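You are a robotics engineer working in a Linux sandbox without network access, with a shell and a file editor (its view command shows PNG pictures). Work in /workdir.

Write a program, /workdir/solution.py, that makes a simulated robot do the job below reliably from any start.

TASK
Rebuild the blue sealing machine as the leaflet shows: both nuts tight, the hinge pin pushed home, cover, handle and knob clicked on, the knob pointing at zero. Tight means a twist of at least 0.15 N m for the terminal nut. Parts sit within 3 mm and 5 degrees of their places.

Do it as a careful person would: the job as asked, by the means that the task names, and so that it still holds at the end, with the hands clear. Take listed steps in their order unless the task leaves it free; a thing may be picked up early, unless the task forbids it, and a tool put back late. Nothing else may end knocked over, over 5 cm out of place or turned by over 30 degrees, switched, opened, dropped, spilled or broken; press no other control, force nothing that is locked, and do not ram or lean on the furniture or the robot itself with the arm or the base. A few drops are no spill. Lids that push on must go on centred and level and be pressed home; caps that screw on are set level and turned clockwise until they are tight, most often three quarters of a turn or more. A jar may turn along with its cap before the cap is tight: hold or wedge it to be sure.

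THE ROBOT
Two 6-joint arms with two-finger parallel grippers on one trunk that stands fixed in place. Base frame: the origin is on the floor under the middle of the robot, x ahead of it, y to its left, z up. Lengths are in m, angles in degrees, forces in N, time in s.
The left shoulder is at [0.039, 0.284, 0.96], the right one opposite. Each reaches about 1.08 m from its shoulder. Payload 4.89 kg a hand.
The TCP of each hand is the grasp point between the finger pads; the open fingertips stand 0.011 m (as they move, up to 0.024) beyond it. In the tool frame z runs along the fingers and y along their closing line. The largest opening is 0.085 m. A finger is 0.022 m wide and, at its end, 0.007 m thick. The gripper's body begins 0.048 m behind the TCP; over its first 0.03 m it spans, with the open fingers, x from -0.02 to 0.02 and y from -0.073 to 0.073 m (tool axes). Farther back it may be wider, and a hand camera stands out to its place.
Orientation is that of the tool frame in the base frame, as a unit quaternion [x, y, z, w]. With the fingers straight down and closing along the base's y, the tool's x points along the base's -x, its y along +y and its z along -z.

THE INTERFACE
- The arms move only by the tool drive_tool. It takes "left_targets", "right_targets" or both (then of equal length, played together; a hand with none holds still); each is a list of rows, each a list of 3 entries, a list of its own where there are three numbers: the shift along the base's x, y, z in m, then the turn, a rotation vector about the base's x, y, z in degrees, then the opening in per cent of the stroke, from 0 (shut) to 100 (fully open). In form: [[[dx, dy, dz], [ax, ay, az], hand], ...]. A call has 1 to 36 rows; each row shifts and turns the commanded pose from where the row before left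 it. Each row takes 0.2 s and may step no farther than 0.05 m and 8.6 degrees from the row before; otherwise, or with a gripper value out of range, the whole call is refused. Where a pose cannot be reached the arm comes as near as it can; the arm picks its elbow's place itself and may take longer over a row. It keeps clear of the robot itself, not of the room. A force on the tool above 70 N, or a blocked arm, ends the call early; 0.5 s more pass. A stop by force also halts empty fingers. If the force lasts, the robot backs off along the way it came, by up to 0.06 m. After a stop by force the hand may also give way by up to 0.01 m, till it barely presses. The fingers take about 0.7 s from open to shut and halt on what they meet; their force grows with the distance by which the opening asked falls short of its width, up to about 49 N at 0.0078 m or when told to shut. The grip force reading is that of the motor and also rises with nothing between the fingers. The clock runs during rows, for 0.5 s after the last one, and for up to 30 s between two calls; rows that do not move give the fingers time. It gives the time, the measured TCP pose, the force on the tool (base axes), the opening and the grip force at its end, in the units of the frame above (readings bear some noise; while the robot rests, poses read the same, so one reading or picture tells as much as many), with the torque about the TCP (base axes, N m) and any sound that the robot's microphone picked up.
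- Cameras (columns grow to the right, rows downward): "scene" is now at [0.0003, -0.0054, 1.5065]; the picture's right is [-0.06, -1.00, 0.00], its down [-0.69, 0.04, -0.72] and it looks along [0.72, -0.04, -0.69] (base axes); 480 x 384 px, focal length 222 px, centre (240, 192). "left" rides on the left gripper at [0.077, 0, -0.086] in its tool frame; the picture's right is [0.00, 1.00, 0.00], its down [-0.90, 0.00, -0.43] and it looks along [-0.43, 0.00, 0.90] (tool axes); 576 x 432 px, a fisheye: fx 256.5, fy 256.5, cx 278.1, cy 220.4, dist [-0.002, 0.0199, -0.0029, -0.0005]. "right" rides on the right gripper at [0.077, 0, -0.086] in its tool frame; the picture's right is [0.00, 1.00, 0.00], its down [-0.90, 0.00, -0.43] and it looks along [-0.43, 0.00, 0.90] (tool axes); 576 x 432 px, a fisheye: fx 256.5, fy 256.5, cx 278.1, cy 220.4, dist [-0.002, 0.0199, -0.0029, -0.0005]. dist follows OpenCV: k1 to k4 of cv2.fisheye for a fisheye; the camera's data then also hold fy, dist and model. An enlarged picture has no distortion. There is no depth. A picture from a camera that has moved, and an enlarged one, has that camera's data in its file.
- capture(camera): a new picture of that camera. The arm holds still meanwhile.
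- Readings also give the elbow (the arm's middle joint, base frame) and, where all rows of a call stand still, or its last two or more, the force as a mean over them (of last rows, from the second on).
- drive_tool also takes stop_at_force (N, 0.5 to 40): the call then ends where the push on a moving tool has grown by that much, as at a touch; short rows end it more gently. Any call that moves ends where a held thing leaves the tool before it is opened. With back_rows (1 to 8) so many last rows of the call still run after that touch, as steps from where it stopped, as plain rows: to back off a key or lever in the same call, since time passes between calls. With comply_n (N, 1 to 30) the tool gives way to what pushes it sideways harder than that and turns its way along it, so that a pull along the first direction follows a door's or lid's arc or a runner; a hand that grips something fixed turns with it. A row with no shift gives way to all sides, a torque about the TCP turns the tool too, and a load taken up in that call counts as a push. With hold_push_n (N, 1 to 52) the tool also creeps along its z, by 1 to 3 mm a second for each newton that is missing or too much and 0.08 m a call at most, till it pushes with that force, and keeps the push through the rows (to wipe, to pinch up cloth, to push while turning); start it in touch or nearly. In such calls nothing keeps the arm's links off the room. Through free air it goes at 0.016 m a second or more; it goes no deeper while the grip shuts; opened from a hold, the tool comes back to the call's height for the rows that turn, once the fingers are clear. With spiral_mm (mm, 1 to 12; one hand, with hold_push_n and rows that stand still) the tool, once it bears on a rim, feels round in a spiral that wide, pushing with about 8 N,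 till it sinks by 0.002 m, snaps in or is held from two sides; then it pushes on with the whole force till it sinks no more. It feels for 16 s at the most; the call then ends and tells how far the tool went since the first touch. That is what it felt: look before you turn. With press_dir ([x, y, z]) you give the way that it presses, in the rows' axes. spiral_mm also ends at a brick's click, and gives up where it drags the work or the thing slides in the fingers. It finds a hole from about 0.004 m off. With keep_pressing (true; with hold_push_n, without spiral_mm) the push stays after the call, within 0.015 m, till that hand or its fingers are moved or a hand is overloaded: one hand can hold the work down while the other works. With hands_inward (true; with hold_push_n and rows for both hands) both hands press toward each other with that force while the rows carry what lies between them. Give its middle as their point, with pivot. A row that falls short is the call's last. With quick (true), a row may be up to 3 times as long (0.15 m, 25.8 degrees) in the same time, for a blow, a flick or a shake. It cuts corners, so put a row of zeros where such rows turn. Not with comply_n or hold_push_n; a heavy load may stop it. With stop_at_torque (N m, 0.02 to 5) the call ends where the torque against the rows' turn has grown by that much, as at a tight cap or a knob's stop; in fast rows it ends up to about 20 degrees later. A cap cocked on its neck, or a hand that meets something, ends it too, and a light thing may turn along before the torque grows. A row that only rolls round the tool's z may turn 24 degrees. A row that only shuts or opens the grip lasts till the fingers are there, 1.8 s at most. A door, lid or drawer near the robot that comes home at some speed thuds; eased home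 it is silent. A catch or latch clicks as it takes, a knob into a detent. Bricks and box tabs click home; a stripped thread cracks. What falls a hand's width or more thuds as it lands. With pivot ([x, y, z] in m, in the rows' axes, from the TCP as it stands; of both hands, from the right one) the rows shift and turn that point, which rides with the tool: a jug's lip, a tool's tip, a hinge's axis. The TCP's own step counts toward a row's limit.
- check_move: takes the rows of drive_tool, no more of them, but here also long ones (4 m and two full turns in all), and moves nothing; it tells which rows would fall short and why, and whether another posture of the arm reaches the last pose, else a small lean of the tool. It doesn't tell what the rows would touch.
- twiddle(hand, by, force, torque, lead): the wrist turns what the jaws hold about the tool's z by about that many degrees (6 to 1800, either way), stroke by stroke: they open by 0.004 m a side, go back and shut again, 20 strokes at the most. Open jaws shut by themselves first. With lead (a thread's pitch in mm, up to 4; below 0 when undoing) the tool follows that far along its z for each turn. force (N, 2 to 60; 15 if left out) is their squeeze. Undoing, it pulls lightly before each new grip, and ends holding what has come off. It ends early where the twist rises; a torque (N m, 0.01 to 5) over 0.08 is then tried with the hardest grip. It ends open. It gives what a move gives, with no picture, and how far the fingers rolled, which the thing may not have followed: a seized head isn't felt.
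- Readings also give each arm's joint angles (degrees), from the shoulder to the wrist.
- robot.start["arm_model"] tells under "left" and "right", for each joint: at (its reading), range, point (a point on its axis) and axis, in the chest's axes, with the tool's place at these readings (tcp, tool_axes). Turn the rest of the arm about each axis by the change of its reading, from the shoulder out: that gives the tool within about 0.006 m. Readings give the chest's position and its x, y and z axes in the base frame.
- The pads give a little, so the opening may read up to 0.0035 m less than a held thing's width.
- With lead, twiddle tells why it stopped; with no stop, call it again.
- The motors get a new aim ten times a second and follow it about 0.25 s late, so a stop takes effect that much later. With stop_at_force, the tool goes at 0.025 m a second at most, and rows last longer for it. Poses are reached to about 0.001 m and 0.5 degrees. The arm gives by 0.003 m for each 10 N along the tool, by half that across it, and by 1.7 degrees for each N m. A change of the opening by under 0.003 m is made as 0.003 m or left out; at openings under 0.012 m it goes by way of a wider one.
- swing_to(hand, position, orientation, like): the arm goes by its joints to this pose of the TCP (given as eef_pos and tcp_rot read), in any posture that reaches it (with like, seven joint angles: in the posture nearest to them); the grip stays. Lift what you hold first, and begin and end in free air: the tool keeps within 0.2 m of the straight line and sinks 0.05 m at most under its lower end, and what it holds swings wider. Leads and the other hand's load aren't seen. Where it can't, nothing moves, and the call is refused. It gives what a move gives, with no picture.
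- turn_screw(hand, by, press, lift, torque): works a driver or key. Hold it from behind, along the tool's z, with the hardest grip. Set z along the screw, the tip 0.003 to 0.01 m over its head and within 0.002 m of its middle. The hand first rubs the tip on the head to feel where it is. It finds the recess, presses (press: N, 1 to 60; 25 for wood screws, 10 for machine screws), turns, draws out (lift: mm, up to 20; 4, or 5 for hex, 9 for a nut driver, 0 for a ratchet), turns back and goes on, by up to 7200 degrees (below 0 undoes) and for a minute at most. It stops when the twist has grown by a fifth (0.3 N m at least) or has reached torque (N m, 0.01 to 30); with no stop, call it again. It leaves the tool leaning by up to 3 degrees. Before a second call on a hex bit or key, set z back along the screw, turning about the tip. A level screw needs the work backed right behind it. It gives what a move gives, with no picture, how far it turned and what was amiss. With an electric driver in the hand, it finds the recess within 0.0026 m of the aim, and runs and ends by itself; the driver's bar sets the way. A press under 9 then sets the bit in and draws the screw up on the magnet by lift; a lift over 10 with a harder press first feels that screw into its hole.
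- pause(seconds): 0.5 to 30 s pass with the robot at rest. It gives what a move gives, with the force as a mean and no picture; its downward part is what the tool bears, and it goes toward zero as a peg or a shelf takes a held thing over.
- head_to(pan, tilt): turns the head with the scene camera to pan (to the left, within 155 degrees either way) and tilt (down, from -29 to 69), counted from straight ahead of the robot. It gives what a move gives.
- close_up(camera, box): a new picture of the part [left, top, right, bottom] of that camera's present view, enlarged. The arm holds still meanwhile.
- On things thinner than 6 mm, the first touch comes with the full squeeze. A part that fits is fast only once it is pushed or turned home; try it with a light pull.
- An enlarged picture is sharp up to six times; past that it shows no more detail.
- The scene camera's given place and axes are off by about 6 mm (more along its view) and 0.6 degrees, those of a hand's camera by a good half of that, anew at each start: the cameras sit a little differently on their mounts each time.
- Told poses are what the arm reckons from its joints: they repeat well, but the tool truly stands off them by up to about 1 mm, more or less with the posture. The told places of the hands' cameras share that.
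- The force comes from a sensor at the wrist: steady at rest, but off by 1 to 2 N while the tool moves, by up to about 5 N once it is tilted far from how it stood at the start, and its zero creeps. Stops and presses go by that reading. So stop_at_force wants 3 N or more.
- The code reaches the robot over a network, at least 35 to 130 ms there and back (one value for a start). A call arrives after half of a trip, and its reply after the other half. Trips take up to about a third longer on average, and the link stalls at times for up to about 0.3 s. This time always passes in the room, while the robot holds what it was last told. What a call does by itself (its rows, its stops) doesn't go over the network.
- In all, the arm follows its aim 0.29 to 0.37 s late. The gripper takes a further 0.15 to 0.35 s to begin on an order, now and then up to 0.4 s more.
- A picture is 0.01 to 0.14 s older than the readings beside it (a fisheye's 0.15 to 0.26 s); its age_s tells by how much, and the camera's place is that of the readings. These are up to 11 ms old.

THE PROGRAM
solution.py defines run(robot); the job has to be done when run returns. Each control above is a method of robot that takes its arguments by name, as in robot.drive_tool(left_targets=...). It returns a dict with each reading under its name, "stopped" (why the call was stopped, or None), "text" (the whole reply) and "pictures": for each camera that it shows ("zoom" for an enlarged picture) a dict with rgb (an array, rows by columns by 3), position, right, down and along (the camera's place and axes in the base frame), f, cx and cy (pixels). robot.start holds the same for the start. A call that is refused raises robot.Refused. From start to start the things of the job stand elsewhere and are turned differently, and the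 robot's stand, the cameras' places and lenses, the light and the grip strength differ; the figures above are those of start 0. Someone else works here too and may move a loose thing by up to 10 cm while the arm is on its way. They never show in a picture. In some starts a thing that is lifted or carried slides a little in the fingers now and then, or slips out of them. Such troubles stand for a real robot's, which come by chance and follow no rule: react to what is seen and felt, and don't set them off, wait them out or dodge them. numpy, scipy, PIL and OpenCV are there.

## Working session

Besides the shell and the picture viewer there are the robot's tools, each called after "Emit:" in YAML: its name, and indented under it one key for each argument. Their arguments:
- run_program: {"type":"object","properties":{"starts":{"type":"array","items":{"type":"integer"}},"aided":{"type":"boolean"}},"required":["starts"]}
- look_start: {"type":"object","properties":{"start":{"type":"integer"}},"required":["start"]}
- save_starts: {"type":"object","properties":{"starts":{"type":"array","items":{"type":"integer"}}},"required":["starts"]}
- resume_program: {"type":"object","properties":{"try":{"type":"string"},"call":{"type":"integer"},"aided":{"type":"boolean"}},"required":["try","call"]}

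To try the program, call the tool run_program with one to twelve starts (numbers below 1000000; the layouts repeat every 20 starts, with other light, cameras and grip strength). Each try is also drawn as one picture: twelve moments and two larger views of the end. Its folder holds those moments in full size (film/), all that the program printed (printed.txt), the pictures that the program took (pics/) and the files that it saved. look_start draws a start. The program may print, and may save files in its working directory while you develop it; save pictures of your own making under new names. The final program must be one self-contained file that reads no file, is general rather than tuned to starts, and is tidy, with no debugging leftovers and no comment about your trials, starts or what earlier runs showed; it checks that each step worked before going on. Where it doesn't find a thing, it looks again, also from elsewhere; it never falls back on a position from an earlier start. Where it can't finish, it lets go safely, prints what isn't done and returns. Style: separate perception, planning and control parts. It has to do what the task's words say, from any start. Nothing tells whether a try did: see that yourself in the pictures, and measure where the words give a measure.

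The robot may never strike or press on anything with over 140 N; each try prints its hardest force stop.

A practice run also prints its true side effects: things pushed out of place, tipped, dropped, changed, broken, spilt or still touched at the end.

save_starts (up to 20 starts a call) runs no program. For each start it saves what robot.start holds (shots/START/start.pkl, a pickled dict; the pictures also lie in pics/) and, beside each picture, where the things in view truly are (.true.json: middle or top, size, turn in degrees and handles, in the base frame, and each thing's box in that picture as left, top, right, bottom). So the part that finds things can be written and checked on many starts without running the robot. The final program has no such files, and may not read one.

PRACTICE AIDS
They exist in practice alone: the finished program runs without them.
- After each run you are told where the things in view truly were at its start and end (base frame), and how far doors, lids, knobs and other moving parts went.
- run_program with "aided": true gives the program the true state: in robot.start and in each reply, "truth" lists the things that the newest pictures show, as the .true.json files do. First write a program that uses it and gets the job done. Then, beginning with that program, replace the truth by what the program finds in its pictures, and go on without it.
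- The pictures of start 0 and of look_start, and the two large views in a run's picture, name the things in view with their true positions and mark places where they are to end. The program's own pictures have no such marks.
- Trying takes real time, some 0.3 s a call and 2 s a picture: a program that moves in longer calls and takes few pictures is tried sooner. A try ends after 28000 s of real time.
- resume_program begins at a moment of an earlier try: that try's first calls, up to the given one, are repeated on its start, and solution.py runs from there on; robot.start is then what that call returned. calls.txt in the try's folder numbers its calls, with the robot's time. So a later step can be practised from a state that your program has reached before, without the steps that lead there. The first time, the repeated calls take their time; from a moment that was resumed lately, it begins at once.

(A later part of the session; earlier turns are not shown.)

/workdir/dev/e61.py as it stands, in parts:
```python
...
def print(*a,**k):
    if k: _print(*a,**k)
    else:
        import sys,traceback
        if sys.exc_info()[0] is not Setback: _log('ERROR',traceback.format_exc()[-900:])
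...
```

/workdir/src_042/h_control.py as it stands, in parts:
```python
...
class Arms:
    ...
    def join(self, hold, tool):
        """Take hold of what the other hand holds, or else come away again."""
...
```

Emit:
run_program:
  starts: [52,53,54,55,56,57,58,59,60,61,62,63]

```text
start 52: the program ran to its end; ended at 940 s after 596 calls; force stops 0; side effects: none; picture: runs/043_start52/film.png
truly, at the start (base frame, m): sealing machine body middle [0.778, -0.14, 0.781], turned 88.0 degrees; insulating bar middle [0.619, -0.01, 0.736], turned 90.0 degrees; heating strip middle [0.674, -0.082, 0.748], turned -89.0 degrees; pressing arm middle [0.662, -0.351, 0.751], turned -88.0 degrees; hinge pin middle [0.838, -0.352, 0.755], turned -89.0 degrees; terminal nut middle [0.803, 0.066, 0.736], turned -91.0 degrees; terminal nut middle [0.8, 0.14, 0.736], turned 78.0 degrees; strip cover middle [0.701, 0.088, 0.738], turned 167.0 degrees; arm handle middle [0.767, 0.208, 0.737], turned 118.0 degrees; timer knob middle [0.858, -0.415, 0.738], turned 4.0 degrees; year block middle [0.732, -0.566, 0.753], turned -88.0 degrees; pin rest middle [0.838, -0.353, 0.743], turned -89.0 degrees; day block middle [0.787, -0.564, 0.753], turned -88.0 degrees; month block middle [0.733, -0.621, 0.753], turned -88.0 degrees; strip rest middle [0.674, -0.082, 0.738], turned -89.0 degrees; month block middle [0.788, -0.619, 0.753], turned -88.0 degrees
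truly, at the end (base frame, m): sealing machine body middle [0.774, -0.139, 0.781], turned 90.0 degrees; pressing arm middle [0.757, -0.14, 0.816], turned 90.0 degrees; strip cover middle [0.758, -0.166, 0.787], turned 90.0 degrees; arm handle middle [0.757, -0.226, 0.838], turned -91.0 degrees; timer knob middle [0.805, -0.169, 0.787], turned 90.0 degrees

start 53: the program ran to its end; ended at 1051 s after 642 calls; force stops 0; side effects: none; picture: runs/043_start53/film.png
truly, at the start (base frame, m): sealing machine body middle [0.872, -0.082, 0.781], turned -92.0 degrees; insulating bar middle [0.72, 0.21, 0.736], turned -82.0 degrees; heating strip middle [0.749, -0.05, 0.748], turned -91.0 degrees; pressing arm middle [0.745, -0.29, 0.751], turned 84.0 degrees; hinge pin middle [0.92, -0.258, 0.755], turned -86.0 degrees; terminal nut middle [0.91, 0.174, 0.736], turned -39.0 degrees; terminal nut middle [0.708, 0.078, 0.736], turned 121.0 degrees; strip cover middle [0.843, 0.233, 0.738], turned -88.0 degrees; arm handle middle [1.016, 0.239, 0.737], turned -121.0 degrees; timer knob middle [0.98, -0.374, 0.738], turned 35.0 degrees; strip rest middle [0.749, -0.05, 0.738], turned -91.0 degrees; year block middle [0.839, -0.514, 0.753], turned -85.0 degrees
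truly, at the end (base frame, m): sealing machine body middle [0.872, -0.082, 0.781], turned -92.0 degrees; insulating bar middle [0.889, -0.056, 0.785], turned -92.0 degrees; heating strip middle [0.889, -0.056, 0.793], turned -92.0 degrees; pressing arm middle [0.888, -0.082, 0.816], turned -92.0 degrees; hinge pin middle [0.878, -0.193, 0.822], turned -92.0 degrees; terminal nut middle [0.892, 0.027, 0.802], turned -78.0 degrees; terminal nut middle [0.886, -0.139, 0.802], turned 99.0 degrees; strip cover middle [0.889, -0.056, 0.787], turned -92.0 degrees; arm handle middle [0.891, 0.004, 0.838], turned -91.0 degrees; timer knob middle [0.842, -0.051, 0.787], turned -93.0 degrees

start 54: the program ran to its end; ended at 930 s after 613 calls; force stops 0; side effects: none; picture: runs/043_start54/film.png
truly, at the start (base frame, m): sealing machine body middle [0.676, -0.016, 0.781], turned -39.0 degrees; insulating bar middle [0.406, -0.048, 0.736], turned -34.0 degrees; heating strip middle [0.514, -0.041, 0.748], turned -23.0 degrees; pressing arm middle [0.734, -0.239, 0.751], turned -65.0 degrees; hinge pin middle [0.813, -0.135, 0.755], turned -40.0 degrees; terminal nut middle [0.442, 0.181, 0.736], turned 2.0 degrees; terminal nut middle [0.567, 0.205, 0.736], turned -140.0 degrees; strip cover middle [0.347, 0.067, 0.738], turned -105.0 degrees; arm handle middle [0.528, 0.26, 0.737], turned 99.0 degrees; timer knob middle [0.877, -0.322, 0.738], turned 126.0 degrees; strip rest middle [0.514, -0.041, 0.738], turned -23.0 degrees; leaflet middle [0.812, 0.106, 0.863], turned -38.0 degrees; pin rest middle [0.814, -0.135, 0.743], turned -40.0 degrees
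truly, at the end (base frame, m): sealing machine body middle [0.676, -0.015, 0.781], turned -39.0 degrees; heating strip middle [0.665, 0.014, 0.793], turned -39.0 degrees; pressing arm middle [0.685, -0.001, 0.816], turned -39.0 degrees; hinge pin middle [0.768, -0.076, 0.822], turned -39.0 degrees; terminal nut middle [0.73, -0.038, 0.802], turned -48.0 degrees; terminal nut middle [0.601, 0.066, 0.802], turned 28.0 degrees; strip cover middle [0.665, 0.014, 0.787], turned 141.0 degrees; arm handle middle [0.618, 0.053, 0.838], turned 141.0 degrees; timer knob middle [0.633, -0.021, 0.787], turned -39.0 degrees

start 55: the program ran to its end; ended at 911 s after 592 calls; force stops 0; side effects: none; picture: runs/043_start55/film.png
truly, at the start (base frame, m): sealing machine body middle [0.847, -0.008, 0.781], turned -94.0 degrees; insulating bar middle [0.698, 0.201, 0.736], turned 95.0 degrees; heating strip middle [0.722, 0.033, 0.748], turned -113.0 degrees; pressing arm middle [0.71, -0.213, 0.751], turned 72.0 degrees; hinge pin middle [0.819, -0.189, 0.755], turned -86.0 degrees; terminal nut middle [0.965, 0.246, 0.736], turned -66.0 degrees; terminal nut middle [0.788, 0.207, 0.736], turned 164.0 degrees; strip cover middle [0.84, 0.26, 0.738], turned -89.0 degrees; arm handle middle [0.894, 0.237, 0.737], turned 85.0 degrees; timer knob middle [0.899, -0.289, 0.738], turned -106.0 degrees; year block middle [0.731, -0.452, 0.753], turned -94.0 degrees; pin rest middle [0.819, -0.189, 0.743], turned -86.0 degrees; day block middle [0.786, -0.455, 0.753], turned -94.0 degrees; month block middle [0.728, -0.506, 0.753], turned -94.0 degrees; strip rest middle [0.722, 0.033, 0.738], turned -113.0 degrees
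truly, at the end (base frame, m): sealing machine body middle [0.846, -0.008, 0.781], turned -94.0 degrees; heating strip middle [0.864, 0.019, 0.793], turned 86.0 degrees; pressing arm middle [0.863, -0.008, 0.816], turned -94.0 degrees; hinge pin middle [0.85, -0.118, 0.822], turned -94.0 degrees; terminal nut middle [0.869, 0.101, 0.802], turned -131.0 degrees; strip cover middle [0.864, 0.018, 0.787], turned 86.0 degrees; arm handle middle [0.868, 0.078, 0.839], turned 87.0 degrees; timer knob middle [0.817, 0.024, 0.787], turned -93.0 degrees

start 56: the program ran to its end; ended at 951 s after 624 calls; force stops 0; side effects: none; picture: runs/043_start56/film.png
truly, at the start (base frame, m): sealing machine body middle [0.86, 0.032, 0.781], turned -91.0 degrees; insulating bar middle [0.744, 0.228, 0.736], turned -178.0 degrees; heating strip middle [0.722, 0.044, 0.748], turned -94.0 degrees; pressing arm middle [0.743, -0.206, 0.751], turned -98.0 degrees; hinge pin middle [0.836, -0.221, 0.755], turned -111.0 degrees; terminal nut middle [0.898, 0.361, 0.736], turned 93.0 degrees; terminal nut middle [0.892, 0.258, 0.736], turned 123.0 degrees; strip cover middle [0.78, 0.319, 0.738], turned -69.0 degrees; arm handle middle [1.009, 0.336, 0.737], turned -148.0 degrees; timer knob middle [1.005, -0.229, 0.738], turned -136.0 degrees
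truly, at the end (base frame, m): sealing machine body middle [0.86, 0.032, 0.781], turned -91.0 degrees; insulating bar middle [0.876, 0.059, 0.785], turned 89.0 degrees; heating strip middle [0.876, 0.059, 0.793], turned 89.0 degrees; pressing arm middle [0.877, 0.032, 0.816], turned -91.0 degrees; hinge pin middle [0.868, -0.078, 0.822], turned -91.0 degrees; terminal nut middle [0.875, -0.024, 0.802], turned 42.0 degrees; terminal nut middle [0.877, 0.142, 0.802], turned 57.0 degrees; strip cover middle [0.876, 0.059, 0.787], turned 89.0 degrees; arm handle middle [0.879, 0.118, 0.839], turned -91.0 degrees; timer knob middle [0.829, 0.062, 0.787], turned -89.0 degrees

start 57: the program ran to its end; ended at 1015 s after 596 calls; force stops 0; side effects: none; picture: runs/043_start57/film.png
truly, at the start (base frame, m): sealing machine body middle [0.847, 0.076, 0.781], turned -82.0 degrees; insulating bar middle [0.685, 0.047, 0.736], turned 92.0 degrees; heating strip middle [0.724, 0.112, 0.748], turned -87.0 degrees; pressing arm middle [0.855, -0.206, 0.751], turned -2.0 degrees; hinge pin middle [0.83, -0.126, 0.755], turned -106.0 degrees; terminal nut middle [1.01, 0.375, 0.736], turned -78.0 degrees; terminal nut middle [0.841, 0.29, 0.736], turned 120.0 degrees; strip cover middle [0.709, 0.339, 0.738], turned 95.0 degrees; arm handle middle [0.819, 0.38, 0.737], turned -12.0 degrees; timer knob middle [0.922, -0.287, 0.738], turned -104.0 degrees; pin rest middle [0.83, -0.126, 0.743], turned -106.0 degrees; year block middle [0.803, -0.38, 0.753], turned -87.0 degrees; day block middle [0.857, -0.377, 0.753], turned -87.0 degrees; month block middle [0.805, -0.435, 0.753], turned -87.0 degrees; strip rest middle [0.724, 0.112, 0.738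], turned -87.0 degrees; month block middle [0.86, -0.432, 0.753], turned -87.0 degrees
truly, at the end (base frame, m): sealing machine body middle [0.847, 0.076, 0.781], turned -81.0 degrees; heating strip middle [0.859, 0.105, 0.793], turned 99.0 degrees; pressing arm middle [0.863, 0.08, 0.816], turned -81.0 degrees; hinge pin middle [0.873, -0.031, 0.822], turned -81.0 degrees; terminal nut middle [0.846, 0.187, 0.802], turned 21.0 degrees; strip cover middle [0.859, 0.105, 0.787], turned -81.0 degrees; arm handle middle [0.85, 0.165, 0.838], turned -81.0 degrees; timer knob middle [0.812, 0.101, 0.787], turned -81.0 degrees

start 58: the program ran to its end; ended at 988 s after 605 calls; force stops 0; side effects: none; picture: runs/043_start58/film.png
truly, at the start (base frame, m): sealing machine body middle [0.785, -0.032, 0.781], turned -84.0 degrees; insulating bar middle [0.616, 0.261, 0.736], turned -90.0 degrees; heating strip middle [0.643, 0.021, 0.748], turned -97.0 degrees; pressing arm middle [0.67, -0.223, 0.751], turned -78.0 degrees; hinge pin middle [0.778, -0.244, 0.755], turned -62.0 degrees; terminal nut middle [0.761, 0.283, 0.736], turned -7.0 degrees; terminal nut middle [0.768, 0.172, 0.736], turned 79.0 degrees; strip cover middle [0.685, 0.193, 0.738], turned -86.0 degrees; arm handle middle [0.834, 0.28, 0.737], turned -157.0 degrees; timer knob middle [0.778, -0.321, 0.738], turned -50.0 degrees; pin rest middle [0.778, -0.244, 0.743], turned -62.0 degrees; strip rest middle [0.643, 0.021, 0.738], turned -97.0 degrees; year block middle [0.739, -0.467, 0.753], turned -87.0 degrees; day block middle [0.794, -0.465, 0.753], turned -87.0 degrees; month block middle [0.741, -0.522, 0.753], turned -87.0 degrees
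truly, at the end (base frame, m): sealing machine body middle [0.785, -0.031, 0.781], turned -83.0 degrees; heating strip middle [0.798, -0.003, 0.793], turned 96.0 degrees; pressing arm middle [0.8, -0.028, 0.816], turned -83.0 degrees; hinge pin middle [0.807, -0.139, 0.822], turned -84.0 degrees; terminal nut middle [0.788, 0.08, 0.802], turned -112.0 degrees; strip cover middle [0.798, -0.003, 0.787], turned 97.0 degrees; arm handle middle [0.79, 0.057, 0.838], turned 97.0 degrees; timer knob middle [0.751, -0.005, 0.787], turned -84.0 degrees

start 59: the program ran to its end; ended at 997 s after 614 calls; force stops 0; side effects: none; picture: runs/043_start59/film.png
truly, at the start (base frame, m): sealing machine body middle [0.849, -0.072, 0.781], turned -99.0 degrees; insulating bar middle [0.691, 0.187, 0.736], turned -96.0 degrees; heating strip middle [0.728, -0.017, 0.748], turned -83.0 degrees; pressing arm middle [0.704, -0.254, 0.751], turned -113.0 degrees; hinge pin middle [0.828, -0.25, 0.755], turned -97.0 degrees; terminal nut middle [0.75, 0.136, 0.736], turned -144.0 degrees; terminal nut middle [0.905, 0.092, 0.736], turned -162.0 degrees; strip cover middle [0.763, 0.23, 0.738], turned 92.0 degrees; arm handle middle [0.885, 0.201, 0.737], turned -91.0 degrees; timer knob middle [0.859, -0.351, 0.738], turned 11.0 degrees; pin rest middle [0.828, -0.251, 0.743], turned -97.0 degrees; year block middle [0.727, -0.52, 0.753], turned -96.0 degrees; day block middle [0.782, -0.526, 0.753], turned -96.0 degrees; month block middle [0.722, -0.575, 0.753], turned -96.0 degrees; month block middle [0.777, -0.581, 0.753], turned -96.0 degrees; type board middle [0.749, -0.578, 0.734], turned -96.0 degrees
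truly, at the end (base frame, m): sealing machine body middle [0.849, -0.073, 0.781], turned -98.0 degrees; insulating bar middle [0.869, -0.048, 0.785], turned -98.0 degrees; heating strip middle [0.869, -0.048, 0.793], turned -98.0 degrees; pressing arm middle [0.865, -0.074, 0.816], turned -98.0 degrees; hinge pin middle [0.843, -0.183, 0.822], turned -99.0 degrees; terminal nut middle [0.88, 0.034, 0.802], turned 168.0 degrees; terminal nut middle [0.857, -0.13, 0.802], turned -148.0 degrees; strip cover middle [0.869, -0.048, 0.787], turned 82.0 degrees; arm handle middle [0.877, 0.011, 0.838], turned -98.0 degrees; timer knob middle [0.822, -0.039, 0.787], turned -98.0 degrees

start 60: the program ran to its end; ended at 1004 s after 610 calls; force stops 0; side effects: none; picture: runs/043_start60/film.png
truly, at the start (base frame, m): sealing machine body middle [0.792, -0.039, 0.781], turned -85.0 degrees; insulating bar middle [0.679, 0.139, 0.736], turned -93.0 degrees; heating strip middle [0.66, -0.048, 0.748], turned -93.0 degrees; pressing arm middle [0.7, -0.304, 0.751], turned -88.0 degrees; hinge pin middle [0.777, -0.258, 0.755], turned -110.0 degrees; terminal nut middle [0.802, 0.303, 0.736], turned -9.0 degrees; terminal nut middle [0.795, 0.145, 0.736], turned 72.0 degrees; strip cover middle [0.715, 0.279, 0.738], turned -115.0 degrees; arm handle middle [0.886, 0.225, 0.737], turned 77.0 degrees; timer knob middle [0.914, -0.321, 0.738], turned -123.0 degrees; strip rest middle [0.66, -0.048, 0.738], turned -93.0 degrees; pin rest middle [0.777, -0.259, 0.743], turned -110.0 degrees; year block middle [0.735, -0.487, 0.753], turned -89.0 degrees
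truly, at the end (base frame, m): sealing machine body middle [0.788, -0.04, 0.781], turned -87.0 degrees; heating strip middle [0.802, -0.012, 0.793], turned -87.0 degrees; pressing arm middle [0.804, -0.038, 0.816], turned -87.0 degrees; hinge pin middle [0.803, -0.149, 0.822], turned -87.0 degrees; terminal nut middle [0.798, 0.071, 0.802], turned -85.0 degrees; strip cover middle [0.802, -0.012, 0.787], turned 93.0 degrees; arm handle middle [0.8, 0.048, 0.838], turned -87.0 degrees; timer knob middle [0.755, -0.011, 0.787], turned -87.0 degrees

start 61: the program ran to its end; ended at 943 s after 580 calls; force stops 0; side effects: none; picture: runs/043_start61/film.png
truly, at the start (base frame, m): sealing machine body middle [0.793, -0.069, 0.781], turned -94.0 degrees; insulating bar middle [0.614, 0.182, 0.736], turned -96.0 degrees; heating strip middle [0.676, 0.0, 0.748], turned -94.0 degrees; pressing arm middle [0.681, -0.349, 0.751], turned 115.0 degrees; hinge pin middle [0.819, -0.278, 0.755], turned -93.0 degrees; terminal nut middle [0.786, 0.238, 0.736], turned -85.0 degrees; terminal nut middle [0.832, 0.133, 0.736], turned 68.0 degrees; strip cover middle [0.675, 0.167, 0.738], turned -70.0 degrees; arm handle middle [0.983, 0.229, 0.737], turned 174.0 degrees; timer knob middle [0.824, -0.339, 0.738], turned 103.0 degrees; pin rest middle [0.819, -0.278, 0.743], turned -93.0 degrees; year block middle [0.724, -0.541, 0.753], turned -89.0 degrees; day block middle [0.779, -0.54, 0.753], turned -89.0 degrees; leaflet middle [0.975, -0.085, 0.863], turned -90.0 degrees; strip rest middle [0.676, 0.0, 0.738], turned -94.0 degrees; month block middle [0.725, -0.596, 0.753], turned -89.0 degrees
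truly, at the end (base frame, m): sealing machine body middle [0.793, -0.069, 0.781], turned -93.0 degrees; heating strip middle [0.81, -0.043, 0.793], turned 86.0 degrees; pressing arm middle [0.809, -0.069, 0.816], turned -93.0 degrees; hinge pin middle [0.796, -0.179, 0.822], turned -94.0 degrees; terminal nut middle [0.815, 0.04, 0.802], turned -37.0 degrees; strip cover middle [0.81, -0.043, 0.787], turned 86.0 degrees; arm handle middle [0.814, 0.017, 0.838], turned 86.0 degrees; timer knob middle [0.763, -0.037, 0.787], turned -94.0 degrees

start 62: the program ran to its end; ended at 1109 s after 633 calls; force stops 0; side effects: none; picture: runs/043_start62/film.png
truly, at the start (base frame, m): sealing machine body middle [0.795, -0.117, 0.781], turned -91.0 degrees; insulating bar middle [0.655, 0.092, 0.736], turned -116.0 degrees; heating strip middle [0.688, -0.095, 0.748], turned -97.0 degrees; pressing arm middle [0.655, -0.339, 0.751], turned -101.0 degrees; hinge pin middle [0.8, -0.345, 0.755], turned -110.0 degrees; terminal nut middle [0.898, 0.16, 0.736], turned 100.0 degrees; terminal nut middle [0.837, 0.083, 0.736], turned -177.0 degrees; strip cover middle [0.748, 0.147, 0.738], turned 98.0 degrees; arm handle middle [0.969, 0.226, 0.737], turned -146.0 degrees; timer knob middle [0.79, -0.442, 0.738], turned -148.0 degrees; pin rest middle [0.799, -0.346, 0.743], turned -110.0 degrees; year block middle [0.706, -0.553, 0.753], turned -90.0 degrees; day block middle [0.761, -0.553, 0.753], turned -90.0 degrees; month block middle [0.706, -0.608, 0.753], turned -90.0 degrees; month block middle [0.761, -0.608, 0.753], turned -90.0 degrees; type board middle [0.733, -0.608, 0.734], turned -90.0 degrees
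truly, at the end (base frame, m): sealing machine body middle [0.795, -0.116, 0.781], turned -90.0 degrees; heating strip middle [0.811, -0.09, 0.793], turned -90.0 degrees; pressing arm middle [0.811, -0.116, 0.816], turned -91.0 degrees; hinge pin middle [0.804, -0.227, 0.822], turned -91.0 degrees; terminal nut middle [0.811, -0.006, 0.802], turned 85.0 degrees; strip cover middle [0.811, -0.089, 0.787], turned 90.0 degrees; arm handle middle [0.812, -0.03, 0.838], turned 89.0 degrees; timer knob middle [0.764, -0.086, 0.787], turned -90.0 degrees
strip: the right arm was stopped (stopped in row 11 (right hand): the held thing left the tool; the commanded pose is now the measured one)

start 63: the program ran to its end; ended at 1056 s after 640 calls; force stops 0; side effects: none; picture: runs/043_start63/film.png
truly, at the start (base frame, m): sealing machine body middle [0.795, -0.077, 0.781], turned -88.0 degrees; insulating bar middle [0.643, 0.21, 0.736], turned -113.0 degrees; heating strip middle [0.673, -0.081, 0.748], turned -101.0 degrees; pressing arm middle [0.689, -0.314, 0.751], turned -90.0 degrees; hinge pin middle [0.786, -0.264, 0.755], turned -78.0 degrees; terminal nut middle [0.79, 0.264, 0.736], turned -177.0 degrees; terminal nut middle [0.657, 0.104, 0.736], turned -166.0 degrees; strip cover middle [0.748, 0.255, 0.738], turned -86.0 degrees; arm handle middle [0.859, 0.259, 0.737], turned -52.0 degrees; timer knob middle [0.795, -0.363, 0.738], turned 150.0 degrees; pin rest middle [0.786, -0.265, 0.743], turned -78.0 degrees; strip rest middle [0.673, -0.081, 0.738], turned -101.0 degrees; year block middle [0.733, -0.501, 0.753], turned -88.0 degrees; day block middle [0.788, -0.499, 0.753], turned -88.0 degrees; month block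 middle [0.735, -0.556, 0.753], turned -88.0 degrees
truly, at the end (base frame, m): sealing machine body middle [0.795, -0.077, 0.781], turned -87.0 degrees; heating strip middle [0.809, -0.049, 0.793], turned -87.0 degrees; pressing arm middle [0.811, -0.075, 0.816], turned -87.0 degrees; hinge pin middle [0.811, -0.186, 0.822], turned -88.0 degrees; terminal nut middle [0.805, 0.034, 0.802], turned -169.0 degrees; strip cover middle [0.809, -0.049, 0.787], turned 93.0 degrees; arm handle middle [0.806, 0.011, 0.838], turned -87.0 degrees; timer knob middle [0.762, -0.049, 0.787], turned -87.0 degrees
strip: the right arm was stopped (stopped in row 9 (right hand): the held thing left the tool; the commanded pose is now the measured one)
```

```bash
cd /workdir; cat > ck <<'E'
#!/usr/bin/env python3
import sys,glob,re
for d in sorted(glob.glob('/workdir/runs/'+sys.argv[1])):
    S={s.split(' real')[0]:s for s in open(d+'/log.txt').read().split('===== ')[1:]}; o=d.split('start')[1]+':'
    for n in ('first nut','second nut'):
        if n in S:
            t=re.findall(r'tighten (\d+) grip \S+ twist (\S+)',S[n]); r=re.findall(r'run_down (\d+)',S[n])
            o+=' nut %.1ft '%(sum(map(int,r))/360)+'/'.join(x[1] for x in t)
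    if 'pin' in S:
        f=re.findall(r'_fitted d \S+ (\S+) .* sup (\S+)',S['pin']); F=[sum(float(x)**2 for x in m[:2])**.5 for m in re.findall(r' F (\S+) (\S+) (\S+) M',S['pin'])]
        o+=' pin '+' '.join('%.1f(%s)'%(17-float(a),b) for a,b in f[::2])+' Fmed %.0f max %.0f'%(sorted(F)[len(F)//2],max(F)) if F else ''
    o+=' snaps '+''.join(n[0] for n in S if 'heard: snap' in S[n])+' aligns '+''.join(str(S[n].count('aligned')) for n in S)
    print(o)
E
chmod +x ck; ./ck '04[23]_*'; ./sm '043_start6[23]' strip; grep -h heard runs/04[23]_*/log.txt | sed 's/.*heard: //' | sort | uniq -c
```

```text
40: nut 6.0t 0.23 nut 6.3t 0.32 pin -0.1(0.84) Fmed 3 max 10 snaps kch aligns 111111111
41: nut 6.3t 0.31 nut 6.0t 0.24 pin -0.2(0.89) Fmed 8 max 11 snaps kch aligns 111111111
42: nut 6.0t 0.24 nut 6.0t 0.24 pin -0.1(0.90) Fmed 4 max 10 snaps kch aligns 111111111
43: nut 6.0t 0.08/0.27 nut 6.0t 0.27 pin -0.4(0.85) Fmed 3 max 11 snaps kch aligns 111111111
44: nut 6.0t 0.28 nut 6.0t 0.31 pin 0.1(0.90) Fmed 5 max 10 snaps kch aligns 111111111
45: nut 6.0t 0.24 nut 6.0t 0.24 pin 1.5(0.82) -0.3(0.75) Fmed 6 max 9 snaps kch aligns 111111111
46: nut 6.0t 0.25 nut 6.0t 0.28 pin -0.2(0.92) Fmed 4 max 11 snaps kch aligns 111111111
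47: nut 6.0t 0.26 nut 6.0t 0.27 pin -0.5(0.89) Fmed 6 max 10 snaps kch aligns 111111111
48: nut 6.0t 0.25 nut 5.7t 0.02/0.33 pin -0.1(0.91) Fmed 4 max 11 snaps kch aligns 111111111
49: nut 6.0t 0.26 nut 6.0t 0.29 pin -0.3(0.95) Fmed 7 max 8 snaps kch aligns 111111111
50: nut 6.0t 0.24 nut 6.0t 0.27 pin -0.4(0.95) Fmed 7 max 8 snaps kch aligns 111111111
51: nut 5.8t 0.02/-0.01/0.21 nut 6.0t 0.29 pin 0.0(0.86) Fmed 7 max 10 snaps kch aligns 121111111
52: nut 6.0t 0.32 nut 6.0t 0.26 pin 1.0(0.80) Fmed 6 max 10 snaps kch aligns 111111111
53: nut 6.4t -0.01/0.36 nut 6.0t 0.26 pin -0.6(0.88) Fmed 7 max 11 snaps kch aligns 111111111
54: nut 5.7t 0.01/0.24 nut 6.0t 0.28 pin -0.4(0.93) Fmed 6 max 9 snaps kch aligns 111111111
55: nut 6.3t 0.33 nut 6.0t 0.26 pin -0.2(0.90) Fmed 7 max 9 snaps kch aligns 111111111
56: nut 6.0t 0.31 nut 6.0t 0.23 pin 0.2(0.87) Fmed 6 max 10 snaps kch aligns 111111111
57: nut 6.0t 0.28 nut 6.3t 0.17/0.30 pin 0.0(0.93) Fmed 5 max 9 snaps kch aligns 111111111
58: nut 6.0t 0.26 nut 6.0t 0.32 pin -0.5(0.92) Fmed 5 max 11 snaps kch aligns 111111111
59: nut 5.7t 0.03/0.13/0.30 nut 6.0t 0.29 pin -0.3(0.92) Fmed 7 max 10 snaps kch aligns 111111111
60: nut 6.0t 0.26 nut 6.3t 0.27 pin 16.6(0.85) -0.4(0.79) Fmed 8 max 9 snaps kch aligns 211111111
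61: nut 6.0t 0.24 nut 6.0t 0.26 pin -0.7(0.86) Fmed 6 max 9 snaps kch aligns 111111111
62: nut 6.0t 0.30 nut 6.3t 0.34 pin -0.1(0.89) Fmed 6 max 10 snaps kch aligns 111111111
63: nut 6.0t 0.30 nut 6.0t 0.27 pin -0.3(0.86) Fmed 4 max 12 snaps kch aligns 111111111
62: plan shut [111 the right arm was stopped (stopped] x X(74,-23 u1.0 s0.90) x X(68,-14 u1.0 s1.75) plan shut
63: plan shut [119 the right arm was stopped (stopped] X(81,-2 u1.0 s0.74) x X(69,-9 u1.0 s1.60) plan shut
      9 None
      8 pop
      2 pop, snap
     69 snap
      2 snap, pop
      3 snap, snap
      2 thud
```

```bash
cd /workdir; for d in runs/04[23]_*; do awk -v d=${d#*start} '/=====/{p=$4} /heard:/ && !/heard: None/ && (/pop/ || /snap, snap/ || /thud/){sub(/.*heard:/,"",$0); print d, p, $0}' $d/log.txt; done; ./lg 043_start60 all | sed -n '/===== knob/,/===== bar/p' | cut -c1-120 | head -60
```

```text
41 handle  thud
43 handle  pop
44 handle  pop
44 handle  snap, snap
45 handle  pop
46 cover  thud
46 handle  pop
50 handle  pop
50 handle  snap, snap
53 handle  snap, pop
54 handle  pop
54 handle  snap, snap
55 handle  pop
56 handle  pop
57 handle  pop, snap
60 handle  snap, pop
62 handle  pop, snap
  31   41 ===== knob real 106 cpu 16
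  31   41  plan right lean 0 yaw 135 at 0 0 8 cost 0.0 spare 16 src 0.913 -0.321 0.730 -124 up 0.0 0.0 1.0    knob
  34   58    f007_loose d 12.4 5.2 -0.0 0.0 -0.0 0.0 sup 0.10 n 41
  34   58  find knob NONE
  41   69  find arm 0.699 -0.305 0.730 -88
  41   69  find strip 0.659 -0.048 0.745 87
  41   69  find bar 0.678 0.139 0.730 87
  41   69  find cover 0.713 0.278 0.729 65
  41   69  find handle 0.885 0.224 0.729 78
  41   69  find pin 0.778 -0.260 0.754 -110
  41   69  find knob 0.823 -0.363 0.730 -124
  41   69  find first nut 0.793 0.144 0.730 -5
  41   69  find second nut 0.800 0.302 0.730 6
  41   69  plan right lean 0 yaw 0 at 0 0 8 cost 0.0 spare 16 src 0.823 -0.363 0.730 -124 up 0.0 0.0 1.0    knob
  45   84    f008_loose d -1.3 0.0 0.5 0.0 -0.0 0.9 sup 0.87 n 41
  48   86    f009_loose d -0.4 -0.1 0.4 0.0 -0.0 0.5 sup 0.90 n 41
  50   90   shut gap 23.9 force 51
  55   99    f010_held d 0.9 -0.1 -1.3 0.0 0.7 0.5 sup 0.73 n 185
  55   99    f011_held d 1.0 -0.1 -1.3 0.0 1.0 0.2 sup 0.73 n 184
  55   99    f012_machine d 0.2 0.3 -0.2 0.0 0.0 -0.1 sup 0.81 n 239
  61  108   aligned -0.12 0.05 -0.09
  63  110       -0.5 -0.4 9.9 0.2 0.1 -0.4 F 0 -0 0 M 0.02 0.06 0.02 gap 23.9
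  64  110       -0.3 -0.1 8.0 0.2 0.1 -0.4 F 0 -0 1 M -0.01 0.02 0.01 gap 23.9
  65  111       -0.2 -0.1 7.9 0.2 0.1 -0.4 F -1 -1 4 M -0.08 0.02 0.01 gap 23.9
  66  112       -0.1 -0.1 7.8 0.2 0.1 -0.4 F -2 -1 6 M -0.07 0.02 0.01 gap 23.9
  67  113       -0.1 -0.1 5.5 0.2 0.1 -0.4 F 0 -0 1 M 0.00 0.08 0.02 gap 23.9
  71  116    f013_held d -0.3 0.1 0.0 -0.0 0.3 1.6 sup 0.75 n 179
  71  116    f014_held d -0.3 0.1 0.0 -0.0 0.4 1.5 sup 0.75 n 179
  71  116    f015_machine d -0.1 0.1 0.2 0.0 0.0 0.1 sup 0.82 n 240
  73  119   aligned 0.03 0.15 0.62
  75  121       -0.1 0.2 10.6 -0.0 -0.1 0.3 F -0 0 -0 M 0.01 0.08 0.00 gap 23.9
  76  122       0.1 -0.2 8.4 -0.0 -0.1 0.3 F 0 1 -0 M -0.01 0.13 0.02 gap 23.9
  77  123       -0.0 0.0 6.3 -0.0 -0.1 0.3 F 0 0 0 M 0.06 0.11 0.00 gap 23.9
  78  124       0.1 -0.1 4.5 -0.0 -0.1 0.3 F 0 1 1 M -0.05 0.12 0.01 gap 23.9
  79  125       -0.0 0.0 2.1 -0.0 -0.1 0.3 F -0 1 1 M -0.03 0.09 0.02 gap 23.9
  80  126       -0.1 0.1 1.2 0.0 0.0 0.3 F -0 1 3 M -0.07 0.05 0.03 gap 23.9
  81  127       -0.2 0.2 1.1 0.0 0.0 0.3 F -1 1 5 M -0.04 0.09 0.03 gap 23.9
  82  128       -0.2 0.3 1.1 0.0 0.0 0.3 F -1 1 7 M -0.07 0.09 0.02 gap 23.9
  83  128       -0.2 0.4 1.0 0.0 0.0 0.3 F -2 -0 11 M -0.09 0.12 0.02 gap 23.9
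  84  129       -0.2 0.4 1.0 0.2 0.0 0.3 F -1 -1 14 M -0.08 0.10 0.02 gap 23.9
  85  130       -0.1 0.5 0.9 0.2 -0.1 0.3 F -2 -1 18 M -0.11 0.13 0.02 gap 23.9
  86  131       -0.3 0.4 0.8 0.2 -0.1 0.3 F -3 -2 22 M -0.14 0.10 0.02 gap 23.9
  87  132    ! drive_tool stopped: None heard: snap
  87  132       0.1 -0.0 -0.1 0.2 -0.1 0.3 F -3 -3 24 M -0.12 0.27 0.00 gap 23.9
  87  132   rocked F -3 -3 24
  88  133        F 0 -0 12 M -0.07 0.13 0.00 gap 23.9
  89  134        F 2 3 6 M 0.00 0.06 0.00 gap 23.9
  90  135        F 2 1 4 M -0.05 0.06 0.01 gap 23.9
  91  136        F 3 1 1 M -0.06 0.01 0.02 gap 23.9
  92  137        F 0 1 1 M -0.05 0.01 0.00 gap 23.9
  97  141    f016_machine d -0.1 0.1 0.0 0.0 0.0 -0.0 sup 0.85 n 235
  97  141    f017_fitted d -0.1 -0.0 0.4 -0.1 0.1 1.8 sup 0.83 n 182
  97  141    f018_fitted d -0.1 -0.0 0.2 -0.1 1.1 0.8 sup 0.85 n 178
  97  141 ===== bar real 298 cpu 33
```

```bash
cd /workdir; for s in 043_start60 043_start53 042_start44 043_start55; do echo $s; ./lg $s all | sed -n '/===== handle/,$p' | sed -n '/aligned/,$p' | cut -c1-120 | head -40; done
```

```text
043_start60
 586  976   aligned 0.07 -0.21 -0.23 0.05 -0.21 -0.22
 588  978       -0.1 0.4 6.2 0.3 0.0 0.0 F 0 -0 0 M 0.10 -0.04 0.03 gap 36.1
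 589  979       0.0 0.5 4.1 0.3 0.0 0.0 F 0 -0 -0 M 0.07 0.00 0.01 gap 36.1
 590  980       0.0 0.1 2.2 0.3 0.0 0.0 F 0 -0 1 M 0.05 -0.01 0.03 gap 36.1
 591  981       0.2 0.5 1.6 0.2 0.1 0.0 F 1 -0 3 M 0.13 0.04 0.02 gap 36.1
 592  982       0.2 0.5 1.5 0.3 0.2 0.0 F 0 -0 5 M 0.15 0.00 0.02 gap 36.1
 593  983       0.2 0.6 1.3 0.3 0.2 0.0 F 0 -0 9 M 0.24 0.11 0.01 gap 36.1
 594  984       0.2 0.6 1.0 0.3 0.2 0.0 F -1 0 12 M 0.24 0.09 0.01 gap 36.1
 595  985       0.2 0.5 1.0 0.5 0.1 0.0 F 0 -0 14 M 0.22 0.02 0.01 gap 36.1
 596  986       0.3 0.9 0.8 0.5 0.1 0.0 F -2 0 17 M 0.19 -0.02 0.01 gap 36.1
 597  987       0.4 0.9 0.6 0.7 -0.1 0.0 F -1 1 21 M 0.11 -0.02 0.02 gap 36.1
 598  988    ! drive_tool stopped: None heard: snap, pop
 598  988       -0.0 0.5 -0.1 0.3 0.2 0.0 F -1 2 24 M 0.18 0.26 -0.01 gap 36.1
 598  988   rocked F -1 2 24
 599  989    ! drive_tool stopped: None heard: snap
 599  989        F 1 0 14 M 0.14 0.07 0.01 gap 36.1
 600  990        F 2 -0 6 M 0.16 0.00 0.02 gap 36.1
 601  991        F 0 -0 5 M 0.20 -0.02 0.01 gap 36.1
 602  992        F 0 -0 1 M 0.16 -0.07 0.02 gap 36.1
 608  996    f092_machine d -0.2 0.3 -0.2 0.0 0.1 0.1 sup 0.90 n 72
 608  996    f093_fitted d -0.4 0.2 0.8 0.0 1.2 0.0 sup 0.74 n 376
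 608  996    f094_fitted d -0.7 0.2 1.2 0.0 1.8 -0.1 sup 0.83 n 377
 610 1004 END real 2179 cpu 75
043_start53
 615 1019   aligned 0.05 -0.23 -0.02 -0.09 -0.23 0.04
 617 1021       0.4 -0.0 6.2 0.0 0.1 0.1 F -1 -0 -0 M -0.16 -0.08 -0.15 gap 68.4
 618 1022       0.4 0.2 3.9 0.0 0.1 0.1 F -1 0 0 M -0.20 -0.12 -0.19 gap 68.4
 619 1023       0.0 -0.0 2.6 0.0 0.1 0.1 F -1 -0 -0 M -0.13 -0.11 -0.15 gap 68.4
 620 1024       0.3 0.1 1.7 0.0 -0.0 0.2 F -1 0 3 M -0.18 -0.04 -0.16 gap 68.4
 621 1025       0.4 -0.0 1.6 0.0 -0.0 0.2 F -1 0 3 M -0.17 -0.03 -0.15 gap 68.4
 622 1026       0.2 0.1 1.6 0.0 -0.0 0.2 F -1 0 5 M -0.18 -0.02 -0.14 gap 68.4
 623 1027       0.3 0.1 1.6 0.1 -0.1 0.0 F -1 1 6 M -0.21 0.00 -0.16 gap 68.4
 624 1028       0.3 0.2 1.5 0.1 -0.1 0.0 F -2 1 10 M -0.19 -0.02 -0.14 gap 68.4
 625 1029       0.3 0.4 1.2 0.3 -0.1 0.2 F -1 1 12 M -0.13 0.07 -0.13 gap 68.4
 626 1030       0.3 0.7 1.3 0.5 -0.2 0.1 F -2 1 15 M -0.14 -0.01 -0.13 gap 68.4
 627 1030       0.3 0.5 1.2 0.6 -0.2 0.1 F -1 1 18 M -0.14 -0.06 -0.13 gap 68.4
 628 1032       0.4 0.4 1.1 0.7 -0.2 0.1 F -1 1 19 M -0.14 -0.11 -0.17 gap 68.4
 629 1032       0.3 0.7 0.5 1.0 -0.1 0.2 F -1 1 22 M -0.09 -0.20 -0.13 gap 68.4
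 630 1033    ! drive_tool stopped: None heard: snap, pop
 630 1033       -0.2 0.6 -0.1 1.0 -0.1 0.2 F -1 2 25 M -0.08 -0.05 -0.17 gap 68.4
 630 1033   rocked F -1 2 25
 631 1034    ! drive_tool stopped: None heard: snap
 631 1034        F 0 0 15 M -0.07 -0.18 -0.14 gap 68.4
 632 1035        F 1 0 9 M -0.10 -0.26 -0.15 gap 68.4
 633 1036        F 1 -0 6 M -0.12 -0.24 -0.13 gap 68.4
 634 1037        F -1 0 5 M -0.10 -0.17 -0.13 gap 68.4
 635 1038        F 0 -0 3 M -0.11 -0.13 -0.13 gap 68.4
 641 1042    f089_machine d -0.2 -0.1 -0.2 0.0 -0.2 0.1 sup 0.86 n 198
 641 1042    f090_fitted d 0.4 -0.3 0.7 0.0 -0.3 0.2 sup 0.78 n 395
 641 1042    f091_fitted d 0.4 -0.3 0.7 0.0 -0.5 0.0 sup 0.78 n 395
 642 1050 END real 2328 cpu 66
042_start44
 567  933   aligned -0.02 -0.05 0.44 -0.14 -0.05 0.50
 569  935       0.1 -0.2 6.8 0.1 0.2 0.2 F 0 0 0 M -0.03 0.03 -0.01 gap 36.7
 570  936       0.2 0.2 5.5 0.1 0.2 0.1 F 1 -0 1 M -0.02 -0.06 0.01 gap 36.7
 571  937       0.0 0.3 3.9 0.1 0.1 0.2 F 1 -0 2 M -0.07 -0.01 0.02 gap 36.7
 572  938       0.0 0.5 3.6 0.2 0.0 0.1 F 1 0 4 M -0.10 -0.08 0.01 gap 36.7
 573  939       0.0 0.7 3.2 0.4 0.0 0.1 F 1 -0 6 M -0.09 -0.10 -0.02 gap 36.7
 574  940       0.3 0.7 1.6 0.5 -0.2 0.2 F 2 0 6 M -0.13 -0.15 0.02 gap 36.7
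 575  941       0.3 0.7 1.0 0.5 -0.2 0.2 F 1 0 8 M -0.08 -0.16 0.02 gap 36.7
 576  942       0.4 1.4 0.6 0.5 -0.2 0.2 F -0 0 11 M -0.08 -0.15 0.02 gap 36.7
 577  943       0.5 1.6 0.5 0.6 -0.2 0.2 F -1 1 14 M 0.00 -0.19 0.01 gap 36.7
 578  944       0.5 1.8 0.6 0.7 -0.3 0.1 F -1 -1 17 M -0.02 -0.16 0.00 gap 36.7
 579  945    ! drive_tool stopped: None heard: pop
 579  945       0.6 2.0 0.4 0.9 -0.3 0.1 F -1 -0 21 M -0.06 -0.25 0.03 gap 36.7
 580  946    ! drive_tool stopped: None heard: snap, snap
 580  946       0.2 2.0 -1.4 0.9 -0.5 0.3 F 0 -0 21 M -0.11 -0.15 0.04 gap 36.3
 580  946   rocked F 0 -0 21
 581  947        F 2 1 12 M -0.14 -0.21 0.05 gap 36.3
 582  948        F 1 0 7 M -0.14 -0.18 0.06 gap 36.3
 583  948        F 1 0 5 M -0.14 -0.14 0.07 gap 36.3
 584  949        F 2 0 2 M -0.15 -0.18 0.12 gap 36.3
 585  950        F 1 0 2 M -0.17 -0.17 0.15 gap 36.3
 591  954    f086_machine d 0.3 0.1 -0.2 0.0 0.0 0.0 sup 0.91 n 91
 591  954    f087_fitted d -0.4 -0.9 0.4 -0.0 0.8 0.3 sup 0.80 n 389
 591  954    f088_fitted d -0.4 -0.9 0.6 0.0 1.5 0.3 sup 0.75 n 391
 592  962 END real 2046 cpu 61
043_start55
 568  885   aligned 0.01 0.08 0.22 -0.07 0.09 0.22
 570  887       -0.1 -0.3 6.5 0.4 -0.0 0.1 F -0 -1 -0 M 0.10 -0.07 0.06 gap 36.1
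 571  888       0.0 -0.4 4.0 0.4 -0.0 0.1 F 0 -0 0 M 0.05 0.01 0.05 gap 36.1
 572  889       -0.1 -0.4 1.8 0.4 -0.0 0.1 F -0 -1 0 M 0.15 -0.03 0.05 gap 36.1
 573  890       -0.2 -0.3 0.9 0.4 -0.0 0.1 F 0 -0 2 M 0.16 0.04 0.03 gap 36.1
 574  890       -0.2 -0.4 0.9 0.3 0.1 0.1 F 0 -0 4 M 0.17 0.03 0.04 gap 36.1
 575  891       -0.3 -0.4 0.8 0.3 0.1 0.1 F 0 -1 6 M 0.21 0.09 0.04 gap 36.1
 576  892       -0.3 -0.2 0.5 0.3 0.1 0.1 F -1 -0 9 M 0.22 0.06 0.05 gap 36.1
 577  893       -0.3 0.1 0.4 0.3 0.1 0.1 F -1 -0 13 M 0.22 0.11 0.05 gap 36.1
 578  894       -0.2 0.3 0.6 0.3 0.1 0.1 F -1 -0 15 M 0.23 0.14 0.05 gap 36.1
 579  895       -0.3 0.4 0.5 0.3 0.1 0.1 F 0 -0 20 M 0.22 0.17 0.03 gap 36.1
 580  896    ! drive_tool stopped: None heard: pop
 580  896       -0.1 0.5 0.5 0.2 -0.0 0.1 F -0 -0 21 M 0.20 0.16 0.03 gap 36.1
 581  896    ! drive_tool stopped: None heard: snap
 581  896       -0.2 0.8 0.3 0.4 -0.0 0.1 F -1 -0 24 M 0.18 0.16 0.03 gap 36.1
 581  896   rocked F -1 -0 24
 582  897        F -0 -0 14 M 0.19 0.05 0.04 gap 36.1
 583  898        F 1 -1 9 M 0.22 0.02 0.05 gap 36.1
 584  899        F 1 -1 6 M 0.19 -0.02 0.04 gap 36.1
 585  900        F -0 1 2 M 0.14 -0.06 0.06 gap 36.1
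 591  904    f084_machine d -0.1 0.0 -0.2 0.0 0.1 0.0 sup 0.91 n 91
 591  904    f085_fitted d 0.2 0.3 1.2 -0.0 0.8 0.3 sup 0.86 n 388
 591  904    f086_fitted d 0.1 0.3 1.3 -0.1 1.3 0.2 sup 0.79 n 388
 592  911 END real 2044 cpu 56
```

```bash
cd /workdir; for d in runs/03[68]_* runs/04[23]_*; do echo -n "${d#*start}: "; sed -n '/===== handle/,$p' $d/log.txt | grep -A1 'heard:' | grep -v 'heard: None' | awk '/heard:/{sub(/.*heard:/,"",$0); printf "%s", $0; f=1; next} f&&/ F /{for(i=1;i<=NF;i++) if($i=="F") printf "(%s z%s) |", $(i+3), $5; f=0}'; echo; done; grep -n 'pop' runs/043_start55/calls.txt | cut -c1-600 | head; ls runs/043_start55 | grep -v '^f[0-9]'
```

```text
1:  snap(21 z-0.2) |
12:  snap(19 z-0.2) |
13: 
2:  pop(21 z0.2) | snap(24 z-0.1) |
3:  snap(17 z-0.5) |
6:  snap, pop(23 z-0.2) | snap(12 z-1) |
7: 
8:  snap, pop(23 z-0.6) | snap(11 z-1) |
24:  pop snap(24 z-2) |
25:  snap(22 z-1) |
27:  pop snap(23 z-2) |
29:  snap, pop(20 z-0) | snap(12 z1) |
30:  pop snap, snap(23 z-1) |
33:  snap, pop(24 z-1) | snap(15 z1) |
34:  pop snap(25 z-2) |
35:  pop snap(24 z-2) |
36:  pop snap(52 z-1) | snap(20 z-1) |
37:  pop snap, snap(23 z-2) |
38:  pop snap, snap(24 z-3) |
39:  pop snap(26 z-0) |
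40:  snap(20 z-0.9) |
41:  thud snap(18 z0.4) |
42:  snap(16 z-0.3) |
43:  pop(21 z-0.2) | snap(25 z-0.4) |
44:  pop(21 z0.4) | snap, snap(21 z-1.4) |
45:  pop(25 z-0.2) | snap(27 z-0.5) |
46:  pop(21 z-0.3) | snap(24 z-0.3) |
47:  snap(17 z-0.5) |
48:  snap(32 z3) |
49:  snap(18 z-1.0) |
50:  pop(27 z-0.2) | snap, snap(25 z-2) |
51:  snap(16 z0.5) |
52:  snap(19 z0.1) |
53:  snap, pop(25 z-0.1) | snap(15 z0) |
54:  pop(20 z-0.2) | snap, snap(23 z-1.1) |
55:  pop(21 z0.5) | snap(24 z0.3) |
56:  pop(36 z-0) | snap(39 z-1) |
57:  pop, snap(26 z-0.9) | snap(14 z-1) |
58:  snap(19 z-0.2) |
59:  snap(17 z0.6) |
60:  snap, pop(24 z-0.1) | snap(14 z0) |
61:  snap(16 z-0.1) |
62:  pop, snap(24 z-0.2) | snap(13 z-0) |
63:  snap(18 z-0.6) |
calls.txt
film
film.png
log.txt
pics
printed.txt
solution.py
state_arm.pkl
state_bar.pkl
state_cover.pkl
state_first_nut.pkl
state_handle.pkl
state_knob.pkl
state_pin.pkl
state_second_nut.pkl
state_strip.pkl
```

```bash
cd /workdir; grep -n 'fast\b\|snapped' src/*.py dev/log.py | cut -c1-170; sed -n '/^class World/,/def table/p' src/e_find.py
```

```text
src/e_find.py:208:    fast: set = field(default_factory=set)
src/h_control.py:20:        self.snapped = False
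src/h_control.py:28:        self.snapped |= "snap" in str(reply.get("heard"))
src/h_control.py:51:        self.snapped = False
src/h_control.py:113:            if self.snapped or push > force or left < 0.4 * MM:
src/h_control.py:124:            if self.snapped:
src/i_task.py:161:    """Puts one part into the machine, and makes it fast."""
src/i_task.py:415:        if self.remaining() > (part.depth - 2) * MM and not rig.snapped:
src/i_task.py:422:        return rig.snapped or self.remaining() < part.slack * MM
src/i_task.py:425:        if self.rig.snapped:
src/i_task.py:426:            self.world.fast.add(self.part.name)
src/i_task.py:430:    # ---- making fast
src/i_task.py:434:        if part.clicks and part.name not in self.world.fast:
src/i_task.py:463:        if part.name in world.fast or (at is not None and self.sits(error)):
src/i_task.py:491:        if not rig.snapped:
src/i_task.py:494:        self.world.fast.add(part.name)
src/i_task.py:509:        if self.part.name not in self.world.fast:
dev/log.py:94:        rig=Rig(robot); rig.openings=st['op']; _S['rig']=rig; _w[1:] or rig.rest(); world=World(**{k.replace('clicked','fast'):v for k,v in st['world'].item
class World:
    """What is known of the things: poses in the base frame, but those of fitted parts in the body's."""
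    body: np.ndarray = None
    leaflet: np.ndarray = None
    loose: dict = field(default_factory=dict)
    rests: dict = field(default_factory=dict)
    fitted: dict = field(default_factory=dict)
    fast: set = field(default_factory=set)
    clutter: np.ndarray = field(default_factory=lambda: np.zeros((0, 3)))
    felt: list = field(default_factory=list)
    trodden: list = field(default_factory=list)

    @property
    def table(self):
```

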